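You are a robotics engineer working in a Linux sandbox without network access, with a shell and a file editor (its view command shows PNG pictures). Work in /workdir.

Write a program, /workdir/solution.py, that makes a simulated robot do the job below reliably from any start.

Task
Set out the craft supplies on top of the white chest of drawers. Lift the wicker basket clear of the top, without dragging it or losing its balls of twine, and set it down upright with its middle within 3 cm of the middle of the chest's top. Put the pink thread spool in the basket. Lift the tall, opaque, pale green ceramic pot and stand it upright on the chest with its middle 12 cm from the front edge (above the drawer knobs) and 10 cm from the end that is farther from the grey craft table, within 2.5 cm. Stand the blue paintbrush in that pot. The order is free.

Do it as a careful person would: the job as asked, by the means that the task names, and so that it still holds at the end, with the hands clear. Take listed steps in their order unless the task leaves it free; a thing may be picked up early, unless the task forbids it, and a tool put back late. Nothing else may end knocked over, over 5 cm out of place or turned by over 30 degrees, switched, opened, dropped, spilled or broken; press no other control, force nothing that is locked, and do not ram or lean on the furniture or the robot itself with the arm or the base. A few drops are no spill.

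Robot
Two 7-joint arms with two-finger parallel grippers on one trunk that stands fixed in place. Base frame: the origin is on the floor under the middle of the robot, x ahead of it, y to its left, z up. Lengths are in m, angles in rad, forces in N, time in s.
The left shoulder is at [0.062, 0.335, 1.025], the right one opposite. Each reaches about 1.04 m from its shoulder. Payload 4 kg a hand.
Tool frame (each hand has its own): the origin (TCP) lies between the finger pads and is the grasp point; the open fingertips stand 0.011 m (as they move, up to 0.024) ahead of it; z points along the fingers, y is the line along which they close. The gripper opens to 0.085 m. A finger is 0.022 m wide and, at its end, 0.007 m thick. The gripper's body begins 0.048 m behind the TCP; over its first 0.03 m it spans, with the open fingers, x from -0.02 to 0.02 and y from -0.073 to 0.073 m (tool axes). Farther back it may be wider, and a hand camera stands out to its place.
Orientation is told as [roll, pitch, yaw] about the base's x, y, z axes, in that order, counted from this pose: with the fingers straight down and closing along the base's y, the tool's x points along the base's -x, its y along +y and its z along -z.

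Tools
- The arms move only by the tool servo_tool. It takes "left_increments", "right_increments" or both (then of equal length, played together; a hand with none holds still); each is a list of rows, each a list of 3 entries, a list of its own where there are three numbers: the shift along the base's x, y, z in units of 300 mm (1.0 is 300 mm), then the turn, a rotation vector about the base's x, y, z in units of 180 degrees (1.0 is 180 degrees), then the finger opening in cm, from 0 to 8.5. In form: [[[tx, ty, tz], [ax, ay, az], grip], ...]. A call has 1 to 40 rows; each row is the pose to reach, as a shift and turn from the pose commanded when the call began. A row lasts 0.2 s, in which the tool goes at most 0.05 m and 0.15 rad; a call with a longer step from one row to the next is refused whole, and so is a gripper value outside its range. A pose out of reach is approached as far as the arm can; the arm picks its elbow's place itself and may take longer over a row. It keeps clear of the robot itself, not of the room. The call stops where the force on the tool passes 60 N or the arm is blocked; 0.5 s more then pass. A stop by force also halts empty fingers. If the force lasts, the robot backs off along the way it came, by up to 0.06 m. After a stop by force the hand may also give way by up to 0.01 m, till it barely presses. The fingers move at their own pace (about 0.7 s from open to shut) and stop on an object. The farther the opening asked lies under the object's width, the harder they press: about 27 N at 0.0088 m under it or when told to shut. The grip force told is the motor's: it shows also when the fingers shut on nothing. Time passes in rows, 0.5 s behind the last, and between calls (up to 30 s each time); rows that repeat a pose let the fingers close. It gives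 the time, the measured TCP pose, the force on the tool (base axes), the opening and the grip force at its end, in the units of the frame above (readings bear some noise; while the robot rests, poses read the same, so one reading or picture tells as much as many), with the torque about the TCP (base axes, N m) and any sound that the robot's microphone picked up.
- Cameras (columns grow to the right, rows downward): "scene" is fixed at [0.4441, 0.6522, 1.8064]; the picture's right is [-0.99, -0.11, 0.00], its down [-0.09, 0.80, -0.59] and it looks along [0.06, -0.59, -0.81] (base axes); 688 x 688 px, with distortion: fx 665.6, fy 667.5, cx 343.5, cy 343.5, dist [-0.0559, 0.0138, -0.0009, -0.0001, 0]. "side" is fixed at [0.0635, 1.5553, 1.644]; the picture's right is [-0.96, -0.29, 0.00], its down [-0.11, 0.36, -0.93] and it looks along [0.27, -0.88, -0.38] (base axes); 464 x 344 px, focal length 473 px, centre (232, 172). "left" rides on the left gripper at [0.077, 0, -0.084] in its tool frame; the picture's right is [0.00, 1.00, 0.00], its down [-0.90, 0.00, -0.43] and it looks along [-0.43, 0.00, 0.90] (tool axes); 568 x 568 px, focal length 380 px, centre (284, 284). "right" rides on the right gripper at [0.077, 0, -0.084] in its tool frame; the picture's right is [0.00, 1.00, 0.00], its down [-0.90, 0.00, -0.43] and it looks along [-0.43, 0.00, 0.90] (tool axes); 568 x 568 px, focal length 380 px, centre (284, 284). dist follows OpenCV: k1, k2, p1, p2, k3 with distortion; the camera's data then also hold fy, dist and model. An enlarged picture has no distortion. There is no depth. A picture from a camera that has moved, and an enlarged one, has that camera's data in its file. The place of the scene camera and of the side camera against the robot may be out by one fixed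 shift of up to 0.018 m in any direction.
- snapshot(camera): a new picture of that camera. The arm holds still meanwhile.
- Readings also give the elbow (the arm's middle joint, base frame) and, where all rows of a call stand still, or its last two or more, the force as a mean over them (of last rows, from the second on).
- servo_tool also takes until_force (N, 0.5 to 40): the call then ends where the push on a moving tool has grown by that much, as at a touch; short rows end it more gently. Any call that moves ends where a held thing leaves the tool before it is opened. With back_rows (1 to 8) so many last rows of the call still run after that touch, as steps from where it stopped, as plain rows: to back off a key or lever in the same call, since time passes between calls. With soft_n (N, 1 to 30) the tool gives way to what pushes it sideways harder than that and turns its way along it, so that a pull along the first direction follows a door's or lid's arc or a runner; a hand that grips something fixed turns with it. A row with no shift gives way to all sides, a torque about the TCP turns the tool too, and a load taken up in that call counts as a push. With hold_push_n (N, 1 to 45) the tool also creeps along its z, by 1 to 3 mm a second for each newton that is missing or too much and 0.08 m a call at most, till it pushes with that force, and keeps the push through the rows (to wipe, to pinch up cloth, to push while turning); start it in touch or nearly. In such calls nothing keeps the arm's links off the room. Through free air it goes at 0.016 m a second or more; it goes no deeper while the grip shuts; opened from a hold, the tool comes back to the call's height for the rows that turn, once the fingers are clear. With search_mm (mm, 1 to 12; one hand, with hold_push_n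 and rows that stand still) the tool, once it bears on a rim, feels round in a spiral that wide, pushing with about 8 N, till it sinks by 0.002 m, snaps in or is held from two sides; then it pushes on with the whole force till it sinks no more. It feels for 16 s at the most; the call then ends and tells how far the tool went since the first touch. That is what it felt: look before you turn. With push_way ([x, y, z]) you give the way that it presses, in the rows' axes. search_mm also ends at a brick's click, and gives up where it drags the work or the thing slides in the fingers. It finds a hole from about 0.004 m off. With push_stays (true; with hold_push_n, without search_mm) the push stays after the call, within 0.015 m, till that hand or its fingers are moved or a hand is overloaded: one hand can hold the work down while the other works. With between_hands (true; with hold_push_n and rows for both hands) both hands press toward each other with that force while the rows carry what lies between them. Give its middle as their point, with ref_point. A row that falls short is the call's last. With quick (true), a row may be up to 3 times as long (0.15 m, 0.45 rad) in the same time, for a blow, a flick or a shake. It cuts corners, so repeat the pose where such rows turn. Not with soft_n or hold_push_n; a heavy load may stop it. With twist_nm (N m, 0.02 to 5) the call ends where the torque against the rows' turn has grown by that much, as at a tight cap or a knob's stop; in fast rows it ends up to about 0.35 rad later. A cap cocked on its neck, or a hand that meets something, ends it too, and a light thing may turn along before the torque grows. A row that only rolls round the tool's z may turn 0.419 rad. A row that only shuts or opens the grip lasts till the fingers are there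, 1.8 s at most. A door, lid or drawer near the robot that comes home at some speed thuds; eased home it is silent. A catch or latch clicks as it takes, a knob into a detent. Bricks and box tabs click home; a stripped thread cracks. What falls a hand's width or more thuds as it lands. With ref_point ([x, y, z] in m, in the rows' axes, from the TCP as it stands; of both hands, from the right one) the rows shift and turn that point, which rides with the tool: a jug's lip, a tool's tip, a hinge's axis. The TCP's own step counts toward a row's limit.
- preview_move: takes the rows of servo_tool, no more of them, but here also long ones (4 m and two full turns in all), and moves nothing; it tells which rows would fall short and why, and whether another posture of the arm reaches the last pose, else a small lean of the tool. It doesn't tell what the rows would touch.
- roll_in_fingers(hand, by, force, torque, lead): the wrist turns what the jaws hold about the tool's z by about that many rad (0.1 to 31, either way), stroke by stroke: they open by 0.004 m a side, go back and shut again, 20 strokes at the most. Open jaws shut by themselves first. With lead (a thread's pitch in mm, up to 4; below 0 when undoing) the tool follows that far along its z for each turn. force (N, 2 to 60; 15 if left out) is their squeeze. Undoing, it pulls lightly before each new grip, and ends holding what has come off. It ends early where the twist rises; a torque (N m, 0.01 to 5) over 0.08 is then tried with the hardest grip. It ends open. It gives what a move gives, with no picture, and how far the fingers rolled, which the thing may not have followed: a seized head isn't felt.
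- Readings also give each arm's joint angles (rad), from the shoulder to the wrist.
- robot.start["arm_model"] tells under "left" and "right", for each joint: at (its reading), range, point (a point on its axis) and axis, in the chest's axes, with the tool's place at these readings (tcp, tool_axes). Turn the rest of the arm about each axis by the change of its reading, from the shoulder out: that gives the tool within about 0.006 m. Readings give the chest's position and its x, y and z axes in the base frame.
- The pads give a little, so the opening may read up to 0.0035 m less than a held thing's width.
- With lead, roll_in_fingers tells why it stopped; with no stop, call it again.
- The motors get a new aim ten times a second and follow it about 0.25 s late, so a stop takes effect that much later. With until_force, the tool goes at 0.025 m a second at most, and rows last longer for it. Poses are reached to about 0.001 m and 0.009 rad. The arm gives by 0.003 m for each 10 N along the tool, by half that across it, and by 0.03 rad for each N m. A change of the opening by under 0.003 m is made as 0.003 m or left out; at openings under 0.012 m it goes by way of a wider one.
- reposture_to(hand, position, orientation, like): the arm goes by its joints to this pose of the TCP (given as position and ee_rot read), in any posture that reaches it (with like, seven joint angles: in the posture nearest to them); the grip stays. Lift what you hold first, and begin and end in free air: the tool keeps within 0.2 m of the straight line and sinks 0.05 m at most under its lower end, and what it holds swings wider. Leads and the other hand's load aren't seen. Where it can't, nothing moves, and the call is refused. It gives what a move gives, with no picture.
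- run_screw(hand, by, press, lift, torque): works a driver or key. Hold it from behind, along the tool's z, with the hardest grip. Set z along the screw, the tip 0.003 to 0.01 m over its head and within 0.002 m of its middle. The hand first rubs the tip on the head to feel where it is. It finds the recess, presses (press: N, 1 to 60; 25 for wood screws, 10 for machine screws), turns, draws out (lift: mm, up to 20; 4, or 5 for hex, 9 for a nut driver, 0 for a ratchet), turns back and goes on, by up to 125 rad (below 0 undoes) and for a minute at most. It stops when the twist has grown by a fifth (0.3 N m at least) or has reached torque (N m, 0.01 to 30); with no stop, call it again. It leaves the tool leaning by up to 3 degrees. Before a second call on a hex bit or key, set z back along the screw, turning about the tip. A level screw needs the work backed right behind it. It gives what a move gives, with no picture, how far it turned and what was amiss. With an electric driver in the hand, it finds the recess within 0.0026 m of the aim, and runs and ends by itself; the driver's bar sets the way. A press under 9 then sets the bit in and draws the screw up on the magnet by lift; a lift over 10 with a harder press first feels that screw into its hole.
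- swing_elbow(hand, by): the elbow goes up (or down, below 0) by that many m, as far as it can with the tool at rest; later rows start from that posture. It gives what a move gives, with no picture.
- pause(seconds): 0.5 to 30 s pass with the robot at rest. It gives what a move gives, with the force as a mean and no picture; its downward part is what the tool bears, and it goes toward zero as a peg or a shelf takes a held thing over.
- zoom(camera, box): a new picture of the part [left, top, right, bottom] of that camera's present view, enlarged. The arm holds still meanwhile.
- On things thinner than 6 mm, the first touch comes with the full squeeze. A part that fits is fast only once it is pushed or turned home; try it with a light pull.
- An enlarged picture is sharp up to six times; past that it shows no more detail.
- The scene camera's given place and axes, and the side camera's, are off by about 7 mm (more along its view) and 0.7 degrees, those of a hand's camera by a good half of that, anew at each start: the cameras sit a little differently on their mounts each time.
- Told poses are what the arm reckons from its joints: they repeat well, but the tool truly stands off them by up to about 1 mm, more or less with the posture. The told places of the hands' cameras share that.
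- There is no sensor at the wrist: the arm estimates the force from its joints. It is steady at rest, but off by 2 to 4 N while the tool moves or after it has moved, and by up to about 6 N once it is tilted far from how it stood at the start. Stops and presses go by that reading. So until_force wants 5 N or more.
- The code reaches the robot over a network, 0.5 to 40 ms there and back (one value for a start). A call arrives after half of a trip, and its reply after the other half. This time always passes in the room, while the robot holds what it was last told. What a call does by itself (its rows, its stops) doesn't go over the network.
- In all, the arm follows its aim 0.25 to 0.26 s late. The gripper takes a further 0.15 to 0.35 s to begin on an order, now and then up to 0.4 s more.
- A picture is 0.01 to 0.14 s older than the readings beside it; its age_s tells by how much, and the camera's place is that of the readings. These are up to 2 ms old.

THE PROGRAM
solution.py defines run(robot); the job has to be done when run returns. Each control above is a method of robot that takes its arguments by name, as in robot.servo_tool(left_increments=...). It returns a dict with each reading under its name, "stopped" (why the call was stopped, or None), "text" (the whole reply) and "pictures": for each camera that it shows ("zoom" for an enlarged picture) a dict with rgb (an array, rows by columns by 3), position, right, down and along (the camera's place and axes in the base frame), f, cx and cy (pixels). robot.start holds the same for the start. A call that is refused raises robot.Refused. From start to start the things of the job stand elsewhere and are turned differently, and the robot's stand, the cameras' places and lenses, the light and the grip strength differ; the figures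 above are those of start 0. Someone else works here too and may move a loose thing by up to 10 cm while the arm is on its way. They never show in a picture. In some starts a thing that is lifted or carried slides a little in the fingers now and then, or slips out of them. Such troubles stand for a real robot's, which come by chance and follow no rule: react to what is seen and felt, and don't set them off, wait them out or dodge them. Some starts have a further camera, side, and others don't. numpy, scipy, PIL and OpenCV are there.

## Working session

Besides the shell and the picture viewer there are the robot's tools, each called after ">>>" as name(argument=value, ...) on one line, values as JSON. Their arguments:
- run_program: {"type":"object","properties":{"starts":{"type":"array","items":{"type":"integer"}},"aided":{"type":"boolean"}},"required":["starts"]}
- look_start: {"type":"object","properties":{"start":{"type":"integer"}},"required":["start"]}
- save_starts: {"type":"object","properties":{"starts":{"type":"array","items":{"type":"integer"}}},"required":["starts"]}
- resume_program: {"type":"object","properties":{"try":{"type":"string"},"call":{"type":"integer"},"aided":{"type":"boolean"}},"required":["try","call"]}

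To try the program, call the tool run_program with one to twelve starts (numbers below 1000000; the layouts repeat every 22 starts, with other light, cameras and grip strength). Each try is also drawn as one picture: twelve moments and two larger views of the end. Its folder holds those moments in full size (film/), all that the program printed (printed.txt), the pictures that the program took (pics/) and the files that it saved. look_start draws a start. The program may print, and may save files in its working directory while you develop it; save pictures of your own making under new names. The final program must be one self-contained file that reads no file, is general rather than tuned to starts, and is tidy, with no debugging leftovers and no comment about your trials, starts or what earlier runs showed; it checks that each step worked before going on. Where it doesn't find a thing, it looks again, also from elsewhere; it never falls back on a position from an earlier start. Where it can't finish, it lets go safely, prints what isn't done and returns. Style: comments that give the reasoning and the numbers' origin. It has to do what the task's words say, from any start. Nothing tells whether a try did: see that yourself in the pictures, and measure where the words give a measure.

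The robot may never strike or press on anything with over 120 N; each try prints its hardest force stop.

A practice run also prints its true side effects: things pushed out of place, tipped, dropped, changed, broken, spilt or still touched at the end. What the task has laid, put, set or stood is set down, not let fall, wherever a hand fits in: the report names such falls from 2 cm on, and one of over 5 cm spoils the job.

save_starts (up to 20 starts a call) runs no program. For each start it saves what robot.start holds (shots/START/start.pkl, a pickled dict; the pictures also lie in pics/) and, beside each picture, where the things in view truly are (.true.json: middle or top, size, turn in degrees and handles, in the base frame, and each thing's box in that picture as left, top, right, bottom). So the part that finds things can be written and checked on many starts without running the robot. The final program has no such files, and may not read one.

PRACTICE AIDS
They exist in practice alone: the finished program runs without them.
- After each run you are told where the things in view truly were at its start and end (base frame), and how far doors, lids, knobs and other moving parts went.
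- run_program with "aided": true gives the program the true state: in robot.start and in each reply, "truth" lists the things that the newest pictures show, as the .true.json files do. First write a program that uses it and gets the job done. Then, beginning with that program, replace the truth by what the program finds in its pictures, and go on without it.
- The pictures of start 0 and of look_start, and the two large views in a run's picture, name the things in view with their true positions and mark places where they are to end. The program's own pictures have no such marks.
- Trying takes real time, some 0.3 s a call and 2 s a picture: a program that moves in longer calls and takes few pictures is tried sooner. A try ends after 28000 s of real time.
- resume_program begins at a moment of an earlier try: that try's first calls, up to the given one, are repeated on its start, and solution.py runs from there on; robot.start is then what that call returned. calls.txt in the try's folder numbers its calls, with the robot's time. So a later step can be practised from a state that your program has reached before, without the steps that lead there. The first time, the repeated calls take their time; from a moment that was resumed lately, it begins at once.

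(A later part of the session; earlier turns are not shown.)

View /workdir/dev/a.jpg

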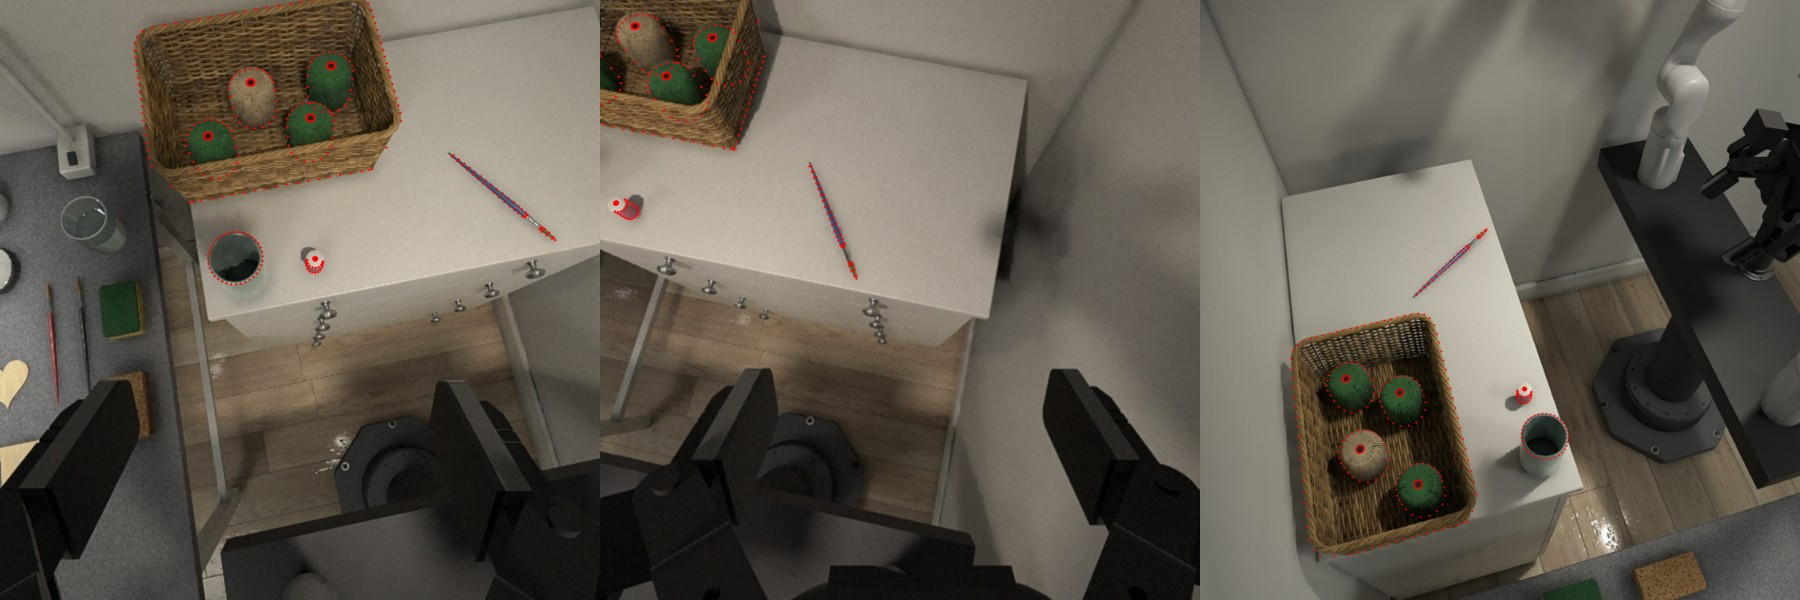

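```bash
cd /workdir; ls; wc -l src/*.py; cat src/00_head.py src/10_view.py
```

```text
dev
pics
runs
shots
solution.py
src
src_v1
src_v2
src_v3
start0
  155 src/00_head.py
  215 src/10_view.py
  189 src/20_plan.py
  168 src/25_find.py
   84 src/30_rig.py
  394 src/35_planner.py
  313 src/40_job.py
   90 src/aided.py
   48 src/probe1.py
 1656 total
import contextlib
import itertools
from collections import Counter, namedtuple

import cv2
import numpy as np
from scipy.optimize import least_squares
from scipy.spatial.transform import Rotation

HANDS = ("left", "right")
UP = np.array([0.0, 0.0, 1.0])
DOWN_POSE = np.diag([-1.0, 1.0, -1.0])      # tool axes at roll = pitch = yaw = 0
OPEN = 0.085
CAMERA = np.array([0.077, 0.0, -0.084])     # hand camera in the tool frame

# Sizes of the furniture and the things (m), measured on them. Where they are comes from the
# pictures alone. The chest's own axes: x from its front to its back, y toward the craft table.
TOP = 0.86
TOP_HALF = np.array([0.225, 0.40])
BACK_WALL, SIDE_WALL = 0.23, -0.515         # the room's corner in the chest's axes
POT_RADIUS, POT_INNER, POT_HEIGHT, POT_FLOOR = 0.037, 0.033, 0.11, 0.007
SPOOL_RADIUS, SPOOL_HEIGHT = 0.014, 0.043
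BRUSH_RADIUS, BRUSH_LENGTH, HANDLE_LENGTH = 0.005, 0.225, 0.165
BALL_RADIUS, BALL_HEIGHT, BALLS = 0.037, 0.043, 4      # the height of its middle over the top
BASKET_FOOT = np.array([0.157, 0.100])      # half length and half width at the foot ...
BASKET_RIM = np.array([0.1735, 0.118])      # ... and on the middle line of the rim
RIM_HEIGHT, RIM_RADIUS, RIM_CORNER, BASKET_FLOOR = 0.124, 0.006, 0.026, 0.008

# From the task: 12 cm from the front edge, 10 cm from the end away from the craft table.
POT_GOAL = np.array([-TOP_HALF[0] + 0.12, -TOP_HALF[1] + 0.10])

# Middle and unit axis: a pot's points to its mouth, a brush's to its bristles. For the basket
# and the chest it is the middle of the foot or the top, and the level axis from front to back.
Thing = namedtuple("Thing", "centre axis")


class Setback(Exception):
    """A step did not work; the hands let go, and the job goes on from a fresh look."""


class NoWay(Setback):
    """No path was found, so nothing has moved."""


def best_first(entries):
    """The items of (worth, item) pairs."""
    return [item for _, item in sorted(entries, key=lambda entry: -entry[0])]


# ---------------------------------------------------------------- geometry

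def turn(vector):
    """Rotation matrix of a rotation vector."""
    return cv2.Rodrigues(np.asarray(vector, float))[0]


def turn_between(start, end):
    """Rotation vector (base axes) that takes one set of axes to another."""
    return Rotation.from_matrix(end @ start.T).as_rotvec()


def onto(start, end):
    """The shortest rotation that takes one unit vector to another."""
    return Rotation.align_vectors([end], [start])[0].as_matrix()


def heading(angle):
    return np.stack([np.cos(angle), np.sin(angle), np.zeros_like(angle)], axis=-1)


def bearing(vector):
    return np.arctan2(vector[1], vector[0])


def wrapped(angle):
    return (angle + np.pi) % (2 * np.pi) - np.pi


def unit(vector):
    return vector / np.linalg.norm(vector, axis=-1, keepdims=True)


def apart(a, b):
    """Level distance."""
    return np.hypot(a[0] - b[0], a[1] - b[1])


def standing(thing):
    return abs(thing.axis[2]) > 0.7


def level_axes(thing):
    """Rows: the x, y and z axes of the chest or the basket."""
    return np.stack([thing.axis, np.cross(UP, thing.axis), UP])


def to_local(thing, points):
    return (points - thing.centre) @ level_axes(thing).T


def to_base(thing, points):
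    return thing.centre + np.asarray(points, float) @ level_axes(thing)


def tool_axes(azimuth, tilt):
    """Fingers pointing `tilt` from straight down toward `azimuth`, closing level, camera on top."""
    z = np.sin(tilt) * heading(azimuth) - np.cos(tilt) * UP
    x = np.cos(tilt) * heading(azimuth) + np.sin(tilt) * UP
    return np.stack([x, np.cross(z, x), z], axis=1)


def split_axes(axes):
    """Tool axes as (lean x, lean y, spin): a spin about the vertical, then the shortest lean."""
    pivot = np.cross(-UP, axes[:, 2])
    size = np.linalg.norm(pivot)
    lean = pivot * np.arctan2(size, -axes[2, 2]) / max(size, 1e-9)
    return np.array([lean[0], lean[1], bearing(turn(-lean) @ axes[:, 0])])


def join_axes(parts):
    return turn([parts[0], parts[1], 0.0]) @ tool_axes(parts[2], 0.0)


def line(start, end, laps=0, step=0.03):
    """Poses (place, axes) along a straight line; `laps` adds whole turns to the shortest spin.

    Steps of 0.03 m and 0.11 rad stay well under what a row may take (0.05 m, 0.15 rad).
    """
    a, b = split_axes(start[1]), split_axes(end[1])
    b[2] = a[2] + wrapped(b[2] - a[2]) + 2 * np.pi * laps
    swing = np.linalg.norm(b[:2] - a[:2]) + abs(b[2] - a[2])
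    count = int(max(np.linalg.norm(end[0] - start[0]) / step, swing / 0.11)) + 1
    return [(start[0] + (end[0] - start[0]) * k / count, join_axes(a + (b - a) * k / count))
            for k in range(1, count + 1)]


def chain(poses, step=0.03):
    return [pose for a, b in zip(poses, poses[1:]) for pose in line(a, b, step=step)]


def shifted(pose, shift):
    return pose[0] + shift, pose[1]


def backed(pose, distance):
    """The pose drawn back along the fingers."""
    return shifted(pose, -distance * pose[1][:, 2])


def in_hand(thing, pose):
    return Thing((thing.centre - pose[0]) @ pose[1], thing.axis @ pose[1])


def from_hand(held, pose):
    return Thing(pose[0] + pose[1] @ held.centre, pose[1] @ held.axis)


# ---------------------------------------------------------------- pictures

# Colours as (log red - log green, log blue - log green) against white, measured on the things.
# These ratios stay the same in shadow and in light.
COLOURS = {"pink": (0.38, 0.13), "blue": (-0.19, 0.31), "pale green": (-0.14, -0.03), "brown": (0.18, -0.29)}


class Camera:
    """What is learnt of a camera: its colour cast, and its shift and turn off its told place."""

    def __init__(self):
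        self.white = None
        self.fix = np.zeros(6)


class View:
    """One picture. A trace is a run of projected points (column, row, depth) along an edge."""

    def __init__(self, picture, camera):
        self.picture, self.camera = picture, camera
        self.told = np.stack([picture[key] for key in ("right", "down", "along")], axis=1)
        self.f = np.array([picture["f"], picture.get("fy", picture["f"])])
        self.centre = np.array([picture["cx"], picture["cy"]]) - 0.5
        self.dist = picture.get("dist", (0.0, 0.0))
        # The 14 added keep the grain of dark parts from counting as colour.
        logs = np.log(cv2.GaussianBlur(picture["rgb"].astype(np.float32), (0, 0), 0.7) + 14)
        self.light, self.chroma = logs.mean(axis=2), logs[..., ::2] - logs[..., 1:2]
        self.channels = {}
        self.hide(np.zeros((0, 4)))

    @property
    def position(self):
        return np.array(self.picture["position"]) + self.told @ self.camera.fix[:3]

    def learn_white(self):
        """From afar, the brighter half of a picture is mostly the white top and the walls."""
        unclipped = self.picture["rgb"].max(axis=2) < 250
        self.camera.white = np.median(self.chroma[unclipped & (self.light > np.median(self.light[unclipped]))], axis=0)

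    def channel(self, name):
        """An image that rises by 1 or more across the edge of what is light, dark, white, twine or of a colour."""
        if name not in self.channels:
            self.channels[name] = self.make_channel(name).astype(np.float32)
        return self.channels[name]

    def make_channel(self, name):
        if name in ("light", "dark"):
            return self.light / (0.15 if name == "light" else -0.5)
        tint = self.chroma - self.camera.white
        if name == "white":
            return self.channel("light") * (np.linalg.norm(cv2.GaussianBlur(tint, (0, 0), 1.0), axis=2) < 0.13)
        red, blue = COLOURS["brown" if name == "twine" else name]
        along, across = np.moveaxis(tint @ [[red, -blue], [blue, red]] / (red ** 2 + blue ** 2), 2, 0)
        # Even the beige twine is only about half as strongly tinted as the wicker around it.
        return np.clip((1 - along) / 0.4 if name == "twine" else along - np.abs(across), 0, 1)

    def project(self, points, fix=None):
        fix = self.camera.fix if fix is None else fix
        local = ((points - self.picture["position"]) @ self.told - fix[:3]) @ turn(fix[3:])
        depth = np.maximum(local[..., 2:], 1e-3)
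        flat = local[..., :2] / depth
        radius = np.minimum(flat[..., :1] ** 2 + flat[..., 1:] ** 2, 1.0)
        return np.concatenate([self.centre + self.f * flat * (1 + radius * (self.dist[0] + radius * self.dist[1])), depth], axis=-1)

    def hide(self, spheres):
        """Sets how far each pixel sees past these spheres."""
        self.sight = np.full(self.light.shape, 9.0, np.float32)
        discs = np.c_[self.project(spheres[:, :3]), spheres[:, 3]]
        for column, row, depth, radius in discs[np.argsort(-discs[:, 2])]:
            if depth > radius + 0.02:
                cv2.circle(self.sight, (round(column), round(row)), round(radius * self.f[0] / depth), depth, -1)

    def steps(self, trace, size):
        """For each step of a trace: its middle, its normal to the left, `size` in pixels, and if it is in sight."""
        middles = midway(trace)
        run = np.diff(trace[..., :2], axis=-2)
        normals = run[..., ::-1] * [1, -1] / (np.linalg.norm(run, axis=-1, keepdims=True) + 1e-9)
        in_sight = sample(self.sight, middles[..., :2], cv2.INTER_NEAREST) > middles[..., 2]
        return middles[..., :2], normals, size * self.f[0] / middles[..., 2:], in_sight

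    def support(self, name, trace, slack):
        """How many steps have the channel rising to their left within `slack` m, and how many are in sight."""
        middles, normals, width, in_sight = self.steps(trace, slack)
        offsets, channel = np.maximum(width, 1.5) * normals, self.channel(name)
        rise = np.clip(sample(channel, middles + offsets) - sample(channel, middles - offsets), -1, 1)
        return np.stack([(rise * in_sight).sum(axis=-1), in_sight.sum(axis=-1)])

    def edge_points(self, name, trace, reach, pixels):
        """The steepest rise within `reach` m, or so many pixels, of each step, and its normal; 0 where there is none."""
        middles, normals, width, in_sight = self.steps(trace, reach)
        offsets = np.linspace(-1.5, 1.5, 19) * np.maximum(width, pixels)
        profile = sample(self.channel(name), middles[..., None, :] + offsets[..., None] * normals[..., None, :])
        rise = profile[..., 4:] - profile[..., :-4]
        weights = np.maximum(rise - 0.7 * rise.max(axis=-1, keepdims=True), 0) + 1e-9
        offset = np.average(offsets[..., 2:-2], axis=-1, weights=weights)
        good = in_sight & (rise.max(axis=-1) > 0.25) & (rise.argmax(axis=-1) % (rise.shape[-1] - 1) > 0)
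        return middles + offset[..., None] * normals, normals * good[..., None]


def midway(trace):
    return (trace[..., 1:, :] + trace[..., :-1, :]) / 2


def sample(image, pixels, method=cv2.INTER_LINEAR):
    """An image's values at an array of pixels of any shape; 0 outside the image."""
    flat = pixels.reshape(-1, 2).astype(np.float32)
    grid = np.concatenate([flat, np.zeros((1024 - len(flat) % 1024, 2), np.float32)]).reshape(-1, 1024, 2)
    return cv2.remap(image, grid, None, method).ravel()[:len(flat)].reshape(pixels.shape[:-1])


def grid(*ranges):
    return np.stack(np.meshgrid(*ranges, indexing="ij"), axis=-1).reshape(-1, len(ranges))


def span(half, step):
    return np.arange(-round(half / step), round(half / step) + 1) * step


def peaks(places, scores, count, gap):
    """Indices of the best places that lie at least `gap` apart, the best first."""
    found, scores = [], scores.astype(float)
    while len(found) < count and np.isfinite(scores).any():
        found.append(scores.argmax())
        scores[np.linalg.norm(places - places[found[-1]], axis=1) < gap] = -np.inf
    return found


def fit(traces, guess, spread, reaches):
    """The values at which `traces(values)`, a list of (view, channel, trace), lie best on the edges.

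    Each value is also drawn weakly to 0, by its spread, for where the edges do not settle it.
    """
    scaled = guess / np.maximum(spread, 1e-9)
    for reach in reaches:
        edges = [view.edge_points(name, trace, *reach) for view, name, trace in traces(scaled * spread)]

        def misses(trial):
            return np.concatenate([((midway(trace)[..., :2] - points) * normals).sum(axis=-1).ravel()
                                   for (_, _, trace), (points, normals) in zip(traces(trial * spread), edges)] + [trial])

        scaled = least_squares(misses, scaled, loss="soft_l1", max_nfev=8).x
    return scaled * spread


# ---------------------------------------------------------------- the cameras and the chest

# How far off their told places the cameras are said to sit: shifts (m) and turns (rad).
HAND_MOUNT = np.array([0.004, 0.004, 0.006, 0.005, 0.005, 0.005])
SCENE_MOUNT = np.array([0.012, 0.012, 0.015, 0.012, 0.012, 0.012])


def pad_edges(pose):
    """Edges of the two open finger pads, with the lighter side on the left.

    Sizes are measured on the gripper: the pad's dark rubber lies on a grey plate, behind which
    the black finger begins. The rubber's edges are rounded, so they show 1 mm inside the
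    22 mm width and the 11 mm tip.
    """
    face, plate, back = OPEN / 2, 0.0442, 0.0495
    near, far, tip = 0.0112, -0.0101, 0.0097
    ends = np.array([[[far, face, -0.0225], [far, face, 0.006]], [[-0.007, face, tip], [0.007, face, tip]],
                     [[near, plate, 0.009], [near, plate, -0.0245]], [[near, back, -0.0245], [near, back, -0.003]]])
    ends = np.concatenate([ends, ends[:, ::-1] * [1, -1, 1]])
    return pose[0] + np.linspace(ends[:, 0], ends[:, 1], 11, axis=1) @ pose[1].T


def top_edges(places):
    """The far end, back, near end and front of the chest's top, for rows of (x, y, turn)."""
    corners = TOP_HALF * [[-1, -1], [1, -1], [1, 1], [-1, 1], [-1, -1]] @ [1, 1j]
    x, y, angle = np.moveaxis(places, -1, 0)[..., None, None]
    edges = x + 1j * y + np.linspace(corners[:-1], corners[1:], 27, axis=1) * np.exp(1j * angle)
    return np.stack([edges.real, edges.imag, np.full(edges.shape, TOP)], axis=-1)


def best_shift(view, edges, half, step, slack, start=0.0):
    """The shift of a camera, from a grid in its own axes, at which it sees these (channel, edge) best."""
    shifts = start + grid(*map(span, half, step))
    moved = (shifts @ view.told.T)[:, None]
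    return shifts[sum(view.support(name, view.project(edge - moved, np.zeros(6)), slack)[0] for name, edge in edges).argmax()]


def find_chest(views, pad_views):
    """The chest, or None. Its top and the hands' own pads also show how the hand cameras truly sit.

    It is sought wherever the arms could work on it: 0.55 to 0.9 m ahead and 0.15 m to either side.
    Its foot makes a stronger edge than its top does, so several places are fitted and compared.
    """
    cameras = [view.camera for view, _ in pad_views]
    for view, pads in pad_views:
        edges = [("light", edge) for edge in pads]
        rough = best_shift(view, edges, [0.016] * 3, [0.0012] * 3, 0.0008)
        view.camera.fix = np.r_[best_shift(view, edges, [0.0012] * 3, [0.0003] * 3, 0.0, rough), 0, 0, 0]
    places = grid(0.725 + span(0.175, 0.01), span(0.15, 0.01), span(0.15, 0.025))
    scores = sum(view.support("white", view.project(top_edges(places)[..., ::2, :]), 0.009)[0].sum(axis=1) for view in views)

    def traces(values, place):
        fixes = dict(zip(cameras, values[3:].reshape(2, 6)))
        edges = [(view, top_edges(place + values[:3])) for view in views] + pad_views
        return [(view, "light", view.project(edge, fixes[view.camera])) for view, edge in edges]

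    fits = []
    for place in places[peaks(places[:, :2], scores, 4, 0.018)]:
        values = fit(lambda trial: traces(trial, place), np.r_[0, 0, 0, cameras[0].fix, cameras[1].fix],
                     np.r_[0.05, 0.05, 0.05, HAND_MOUNT, HAND_MOUNT], [(0, 7), (0, 5), (0, 3), (0, 2)])
        sides = np.max([view.support("white", trace, 0.003)[0] / (trace.shape[1] - 1)
                        for view, _, trace in traces(values, place)[:len(views)]], axis=0)
        # The task measures from the far end and from the front, so those two have to show clearly.
        if min(sides[0], sides[3]) > 0.5:
            fits.append((sides.sum(), (place + values[:3], values[3:].reshape(2, 6))))
    if not fits:
        return None
    (x, y, angle), (cameras[0].fix, cameras[1].fix) = best_first(fits)[0]
    return Thing(np.array([x, y, TOP]), heading(angle))
```

```bash
cd /workdir; cat src/25_find.py; cat dev/pf.py; cat dev/pc.py
```

```text
# ---------------------------------------------------------------- finding the things

def contour(corners, steps):
    """Rows of (height, radius, angle) from corner to corner, in so many steps each."""
    corners = np.array(corners, float) * [1, 1, np.pi / 180]
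    return np.concatenate([corners[:1]] + [np.linspace(a, b, count + 1)[1:] for a, b, count in zip(corners, corners[1:], steps)])


def ring(height, radius, steps):
    return contour([(height, radius, 0), (height, radius, 360)], [steps])


def spindle(profile, steps):
    """The side view of a thin round thing with this profile of (height, radius)."""
    return contour([(*point, 90) for point in profile] + [(*point, -90) for point in profile[::-1]], [*steps, 1, *steps[::-1]])


# The edges by which the round things are known, measured on them: height along the axis, radius,
# and angle from the side that faces the camera. Each runs anticlockwise round its channel.
SHAPES = {
    "pot": [("pale green", ring(POT_HEIGHT / 2, POT_RADIUS, 36))],
    "spool": [("pink", contour([(-0.015, 0.0125, -90), (-0.015, 0.0125, 90), (0.015, 0.0125, 90),
                                (0.015, 0.0125, -90), (-0.015, 0.0125, -90)], [8, 5, 8, 5])),
              ("dark", ring(SPOOL_HEIGHT / 2, 0.003, 12))],
    "brush": [("blue", spindle([(-0.111, 0.0014), (0.028, 0.0043), (0.052, 0.0035), (0.052, 0.0)], [12, 3, 2])),
              ("brown", spindle([(0.083, 0.0), (0.083, 0.0028), (0.092, 0.0033), (0.112, 0.001)], [2, 1, 2]))],
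    "ball": [("twine", contour([(-0.026, BALL_RADIUS, -90), (-0.026, BALL_RADIUS, 90), (0.026, BALL_RADIUS, 90),
                                (0.026, BALL_RADIUS, 270), (-0.026, BALL_RADIUS, 270)], [8, 2, 12, 2])),
             ("dark", ring(0.038, 0.0065, 12))]}


def basket_loops(basket, steps=20):
    """Points round the basket's foot and on the middle line of its rim, with the outward directions."""
    corners = BASKET_RIM[::-1] * [[-1, -1], [1, -1], [1, 1], [-1, 1], [-1, -1]]
    loop = np.concatenate([*np.linspace(corners[:-1], corners[1:], steps, endpoint=False, axis=1), corners[:1]])
    inner = BASKET_RIM[::-1] - RIM_CORNER
    core = np.clip(loop, -inner, inner)
    axes = np.stack([basket.axis, np.cross(UP, basket.axis)], axis=-2)
    centre, outward = basket.centre[..., None, :], unit(loop - core) @ axes
    return (centre + core / inner * BASKET_FOOT[::-1] @ axes,
            centre + core @ axes + RIM_CORNER * outward + RIM_HEIGHT * UP, outward)


def outlines(view, name, thing):
    """A thing's edges as this camera sees them, as (channel, points); the thing may be an array of places."""
    if name == "basket":
        foot, rim, outward = basket_loops(thing)
        ray = view.position - rim
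        across = unit(ray[..., 2:] * outward - (ray * outward).sum(axis=-1, keepdims=True) * UP)
        facing = (np.cross(rim - foot, ray) * np.cross(UP, outward)).sum(axis=-1, keepdims=True) > 0
        return [("brown", np.where(facing, foot, rim + RIM_RADIUS * across))]
    right = unit(np.cross(thing.axis, view.position - thing.centre))
    axes = np.stack([thing.axis, np.cross(right, thing.axis), right], axis=-2)
    return [(channel, thing.centre[..., None, :] + np.c_[height, radius * np.cos(angle), radius * np.sin(angle)] @ axes)
            for channel, (height, radius, angle) in ((channel, rows.T) for channel, rows in SHAPES[name])]


def supports(views, name, thing, slack):
    """For each view, the steps of the thing's edges that it shows, and those that it could show."""
    return np.stack([sum(view.support(channel, view.project(points), slack) for channel, points in outlines(view, name, thing))
                     for view in views], axis=1)


def refine(views, name, thing, slack, in_hand=False):
    """Fits a thing to its edges. Unless it is in a hand it keeps its height, and stands or lies as it does."""
    free = np.array([1, 1, in_hand])
    turning = 0.0 if thing.axis[2] == 1 else 0.1 if name == "spool" else 0.05

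    def moved(values):
        return Thing(thing.centre + values[:3], unit(thing.axis + values[3:]))

    return moved(fit(lambda values: [(view, channel, view.project(points)) for view in views
                                     for channel, points in outlines(view, name, moved(values))],
                     np.zeros(6), np.r_[2 * slack * free, turning * free], [(1.3 * slack, 3), (slack / 2, 2)]))


def spots(views, chest, channel, height, step, radius):
    """Points of a grid over the top that some view shows within `radius` of this colour."""
    points = to_base(chest, grid(span(TOP_HALF[0] + 0.03, step), span(TOP_HALF[1], step), [height]))
    near = np.zeros(len(points), bool)
    for view in views:
        seen = view.project(points)
        distances = cv2.distanceTransform((view.channel(channel) < 0.45).astype(np.uint8), cv2.DIST_L2, 3)
        near |= ((sample(distances, seen[:, :2]) <= radius * view.f[0] / seen[:, 2])
                 & (sample(view.sight, seen[:, :2], cv2.INTER_NEAREST) > seen[:, 2]))
    return points[near]


def pairs(points, axes, shift=0.0):
    """Each point with each axis, as one Thing of arrays; its middle lies `shift` along the axis from the point."""
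    axes = np.tile(axes, (len(points), 1))
    return Thing(np.repeat(points, len(axes) // max(len(points), 1), axis=0) + shift * axes, axes)


def places(views, world, name):
    """Where a thing may be, as Things of arrays, one for each way in which it can rest."""
    chest, basket, pot = world.chest, world.things.get("basket"), world.things.get("pot")

    def inside(points):
        return np.zeros(len(points), bool) if basket is None else basket_wall_offset(points, basket)[0] < 0

    if name == "basket":
        points = spots(views, chest, "brown", RIM_HEIGHT, 0.014, 0.05) - RIM_HEIGHT * UP
        yield pairs(points[world.over_top(points, 0.07)], heading(bearing(chest.axis) + span(0.7, 0.1)))
    elif name == "pot":
        points = spots(views, chest, "pale green", POT_HEIGHT, 0.005, 0.01)
        yield pairs(points[~inside(points)], UP, -POT_HEIGHT / 2)
    elif name == "spool":
        points = spots(views, chest, "pink", 0.02, 0.004, 0.025) - 0.02 * UP
        # In the basket it rests on the floor, or higher up between the balls.
        points = np.concatenate([points[~inside(points)]] + [points[inside(points)] + rise * UP for rise in (BASKET_FLOOR, 0.05)])
        yield pairs(points, UP, SPOOL_HEIGHT / 2)
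        yield pairs(points + SPOOL_RADIUS * UP, heading(np.radians(np.arange(0, 180, 22.5))))
    else:
        # The handle is thickest 0.028 m from the brush's middle.
        yield pairs(spots(views, chest, "blue", BRUSH_RADIUS, 0.0035, 0.002), heading(np.radians(np.arange(0, 360, 3))), -0.028)
        if pot is not None:
            feet, crossings = (points[np.hypot(points[:, 0], points[:, 1]) < POT_INNER] for points in (
                grid(span(POT_INNER, step), span(POT_INNER, step), [height])
                for step, height in ((0.008, POT_FLOOR - POT_HEIGHT / 2), (0.005, POT_HEIGHT / 2))))
            axes = unit(crossings - feet[:, None]).reshape(-1, 3)
            yield Thing(pot.centre + np.repeat(feet, len(crossings), axis=0) + BRUSH_LENGTH / 2 * axes, axes)


SLACK = {"basket": 0.009, "pot": 0.004, "spool": 0.003, "brush": 0.003, "ball": 0.004}


def best_place(views, name, options, in_hand=False):
    found = []
    for option in options:
        if len(option.centre):
            best = supports(views, name, option, SLACK[name])[0].sum(axis=0).argmax()
            thing = refine(views, name, Thing(option.centre[best], option.axis[best]), SLACK[name], in_hand)
            shown, in_sight = supports(views, name, thing, SLACK[name] / 2)
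            found.append((shown.sum(), (thing, shown, in_sight)))
    return best_first(found)[0] if found else None


def screens(world, name):
    """Spheres for the basket's wall and the pot, which may hide this thing."""
    spheres = [np.zeros((0, 4))]
    if "basket" in world.things and name != "basket":
        wall = np.linspace(*basket_loops(world.things["basket"], 36)[:2], 14).reshape(-1, 3)
        spheres.append(np.c_[wall, np.full(len(wall), 0.007)])
    if "pot" in world.things and name != "pot":
        spheres.append(thing_spheres("pot", world.things["pot"]))
    return np.concatenate(spheres)


def find_balls(views, basket):
    points = to_base(basket, grid(*[span(half - BALL_RADIUS + 0.01, 0.004) for half in BASKET_FOOT[::-1]], [BALL_HEIGHT]))
    shown, in_sight = supports(views, "ball", pairs(points, UP), SLACK["ball"]).sum(axis=1)
    return [(refine(views, "ball", Thing(points[index], UP), SLACK["ball"]), shown[index], in_sight[index])
            for index in peaks(points, shown, BALLS + 1, 1.7 * BALL_RADIUS)]


def align_scene(view, world, arms):
    """Finds how the scene camera truly sits, from the things that the hands' cameras have placed."""
    view.camera.fix = np.zeros(6)
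    view.hide(arms)
    edges = [edge for name in TASK_THINGS if name in world.things for edge in outlines(view, name, world.things[name])]
    shift = best_shift(view, edges, [0.06, 0.06, 0.04], [0.004, 0.004, 0.02], 0.004)
    view.camera.fix = fit(lambda fix: [(view, channel, view.project(points, fix)) for channel, points in edges],
                          np.r_[shift, 0, 0, 0], SCENE_MOUNT, [(0, 4), (0, 3), (0, 2)])
    shown, in_sight = sum(view.support(channel, view.project(points), 0.002) for channel, points in edges)
    return shown, in_sight
"""Finders on recorded looks."""
import sys,os,time; sys.path.insert(0,'/workdir/dev')
os.environ['OMP_NUM_THREADS']='1'; os.environ['OPENBLAS_NUM_THREADS']='1'
exec(''.join(open('/workdir/src/'+f).read() for f in ('00_head.py','10_view.py','20_plan.py','25_find.py','30_rig.py')))
TASK_THINGS=("basket","pot","spool","brush")
from ds import *
import aid
cv2.setNumThreads(1)
np.set_printoptions(precision=1,suppress=True,linewidth=220)
OFF=[(-.04,-.06),(.045,-.11),(.04,.02),(-.04,.1)]
def looks(R):
    out=[]
    for r in R:
        if out and out[-1][0]['time']==r['time'] and r['hand'] not in [q['hand'] for q in out[-1]]: out[-1].append(r)
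        else: out.append([r])
    return out
def err(name,t,T):
    if name not in T: return None
    u=T[name]; a=np.degrees(np.arccos(np.clip(t.axis@u.axis if name=='brush' else abs(t.axis@u.axis),-1,1)))
    return np.r_[(t.centre-u.centre)*1e3,a]
def draw(views,things,f,size=600):
    im=[]
    for v in views:
        a=cv2.resize(v.picture['rgb'][:,:,::-1],None,fx=2,fy=2)
        for name,t in things.items():
            for ch,P in outlines(v,name.split()[0],t):
                m,n,w,s=v.steps(v.project(P),0)
                for p,k in zip(m,s):
                    if np.abs(p).max()<2000: cv2.circle(a,tuple(np.round((p*2+.5)*16).astype(int)),28,(0,0,255) if k else (255,255,0),-1,16,4)
        im.append(cv2.resize(a,(size,size),interpolation=cv2.INTER_AREA))
    if f: cv2.imwrite(f,np.hstack(im))
    return np.hstack(im)
def one(d,only=None,show=None):
    st,R=load(d)
    class Rb: start=st
    rig=Rig(Rb); c,a,C=pickle.load(open(d+'/cal.pkl','rb')); cams={}
    for k,(w,f) in C.items(): cams[k]=Camera(); cams[k].white,cams[k].fix=w,f
    W=World(); W.chest=Thing(c,a); rows=[]
    for k,L in enumerate(looks(R)):
        if only is not None and k and k not in only: continue
        rig.state=L[0]['state']; arms=np.concatenate([rig.spheres(h) for h in HANDS]); tag=L[0]['tag']
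        views=[View(pic(r['file']),cams[r['hand']]) for r in L]
        T={aid.NAMES[t['name']]:aid.Job.true_thing(None,t) for r in L for t in r['truth'] if t['name'] in aid.NAMES}
        if tag=='survey': W.things.clear()
        def find(views,names,note):
            for name in names:
                if name in L[0]['holding'].values(): continue
                t0=time.process_time()
                for v in views: v.hide(np.concatenate([arms,screens(W,name)]))
                r=best_place(views,name,places(views,W,name))
                e=r and err(name,r[0],T)
                rows.append(dict(d=d,k=k,tag=tag+note,name=name,cams=[q['hand'] for q in L][:len(views)],err=e,shown=r and r[1],sight=r and r[2],t=time.process_time()-t0,thing=r and r[0],true=T.get(name)))
                if r and e is not None and np.linalg.norm(e[:3])<15: W.things[name]=r[0]
                elif name in T: W.things[name]=T[name]
                if name=='basket' and tag=='survey' and name in W.things:
                    for v in views: v.hide(np.concatenate([arms,screens(W,'ball')]))
                    B=find_balls(views,W.things[name])
                    for i,(b,sh,si) in enumerate(B):
                        tb=to_base(T['basket'],[(*o,.043) for o in OFF]); j=np.linalg.norm(tb-b.centre,axis=1).argmin()
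                        rows.append(dict(d=d,k=k,tag=tag+note,name='ball' if i<4 else 'ball5',err=np.r_[(b.centre-tb[j])*1e3,0],shown=np.array([sh]),sight=np.array([si]),t=0,thing=b,cams=[]))
                        if i<4: W.things[f'ball {i}']=b
        if k==0 and len(views)==3:
            find(views[:2],TASK_THINGS,'0'); sh,si=align_scene(views[2],W,arms)
            rows.append(dict(d=d,k=k,tag='align',name='scene',err=cams['scene'].fix/SCENE_MOUNT,shown=np.array([sh]),sight=np.array([si]),t=0,cams=[]))
        find(views,TASK_THINGS,'')
        if show is not None and k in only:
            for v in views: v.hide(arms)
            show.append(draw(views,{**W.things,**{r['name']:r['thing'] for r in rows if r['k']==k and r['name'] in TASK_THINGS and r['thing']}},None))
    return rows
if __name__=='__main__':
    from multiprocessing import Pool
    rows=[]
    with Pool(2) as P:
        for r in P.imap(one,runs(sys.argv[1])): rows+=r
    pickle.dump(rows,open(sys.argv[2],'wb'))
"""Calibration check on recorded runs."""
import sys,os,time; sys.path.insert(0,'/workdir/dev')
os.environ['OMP_NUM_THREADS']='1'; os.environ['OPENBLAS_NUM_THREADS']='1'
exec(''.join(open('/workdir/src/'+f).read() for f in ('00_head.py','10_view.py','20_plan.py','30_rig.py')))
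from ds import *
cv2.setNumThreads(1)
np.set_printoptions(precision=1,suppress=True,linewidth=220)
def setup(d):
    st,R=load(d)
    class Rb: start=st
    rig=Rig(Rb); cams={c:Camera() for c in (*HANDS,'scene')}
    pads=[(View(pic(f'{d}/pics/000_{h}.png'),cams[h]),pad_edges(rig.pose(h))) for h in HANDS]
    sc=View(pic(d+'/pics/000_scene.png'),cams['scene']); sc.learn_white(); sc.hide(np.concatenate([rig.spheres(h) for h in HANDS]))
    rig.state=R[0]['state']; old=R[2]['hand']!='scene'
    views=[View(pic(r['file']),cams[r['hand']]) for r in R[:3-old]]
    for v in views: v.learn_white(); v.hide(np.concatenate([rig.spheres(h) for h in HANDS]))
    views+=[sc]*old
    chest=find_chest(views[:2],pads); share=" ".join(str(cams[h].fix/HAND_MOUNT) for h in HANDS)
    return st,R,rig,cams,views,chest,share
def one(d):
    t=time.process_time(); st,R,rig,cams,views,chest,share=setup(d)
    T=[t for t in st['truth'] if t['name']=='chest of drawers top'][0]
    pickle.dump((chest.centre,chest.axis,{k:(c.white,c.fix) for k,c in cams.items()}),open(d+'/cal.pkl','wb'))
    im=[]
    for v in views:
        a=v.picture['rgb'][:,:,::-1].copy(); tr=v.project(top_edges(np.r_[chest.centre[:2],bearing(chest.axis)]))
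        m,n,w,s=v.steps(tr,0); m=m.reshape(-1,2); s=s.ravel()
        for p,k in zip(m,s): cv2.circle(a,tuple(np.round(p*16).astype(int)),16,(0,0,255) if k else (255,0,0),-1,16,4)
        im.append(cv2.resize(a,(600,600)))
    cv2.imwrite(d+'/cal.jpg',np.hstack(im))
    return f"{d[-11:]} {(chest.centre-T['top'])[:2]*1e3} {np.degrees(bearing(chest.axis)):.2f} {share}"+f' {time.process_time()-t:.1f}s'
if __name__=='__main__':
    from multiprocessing import Pool
    with Pool(2) as P:
        for r in P.imap(one,runs(sys.argv[1])): print(r,flush=True)
```

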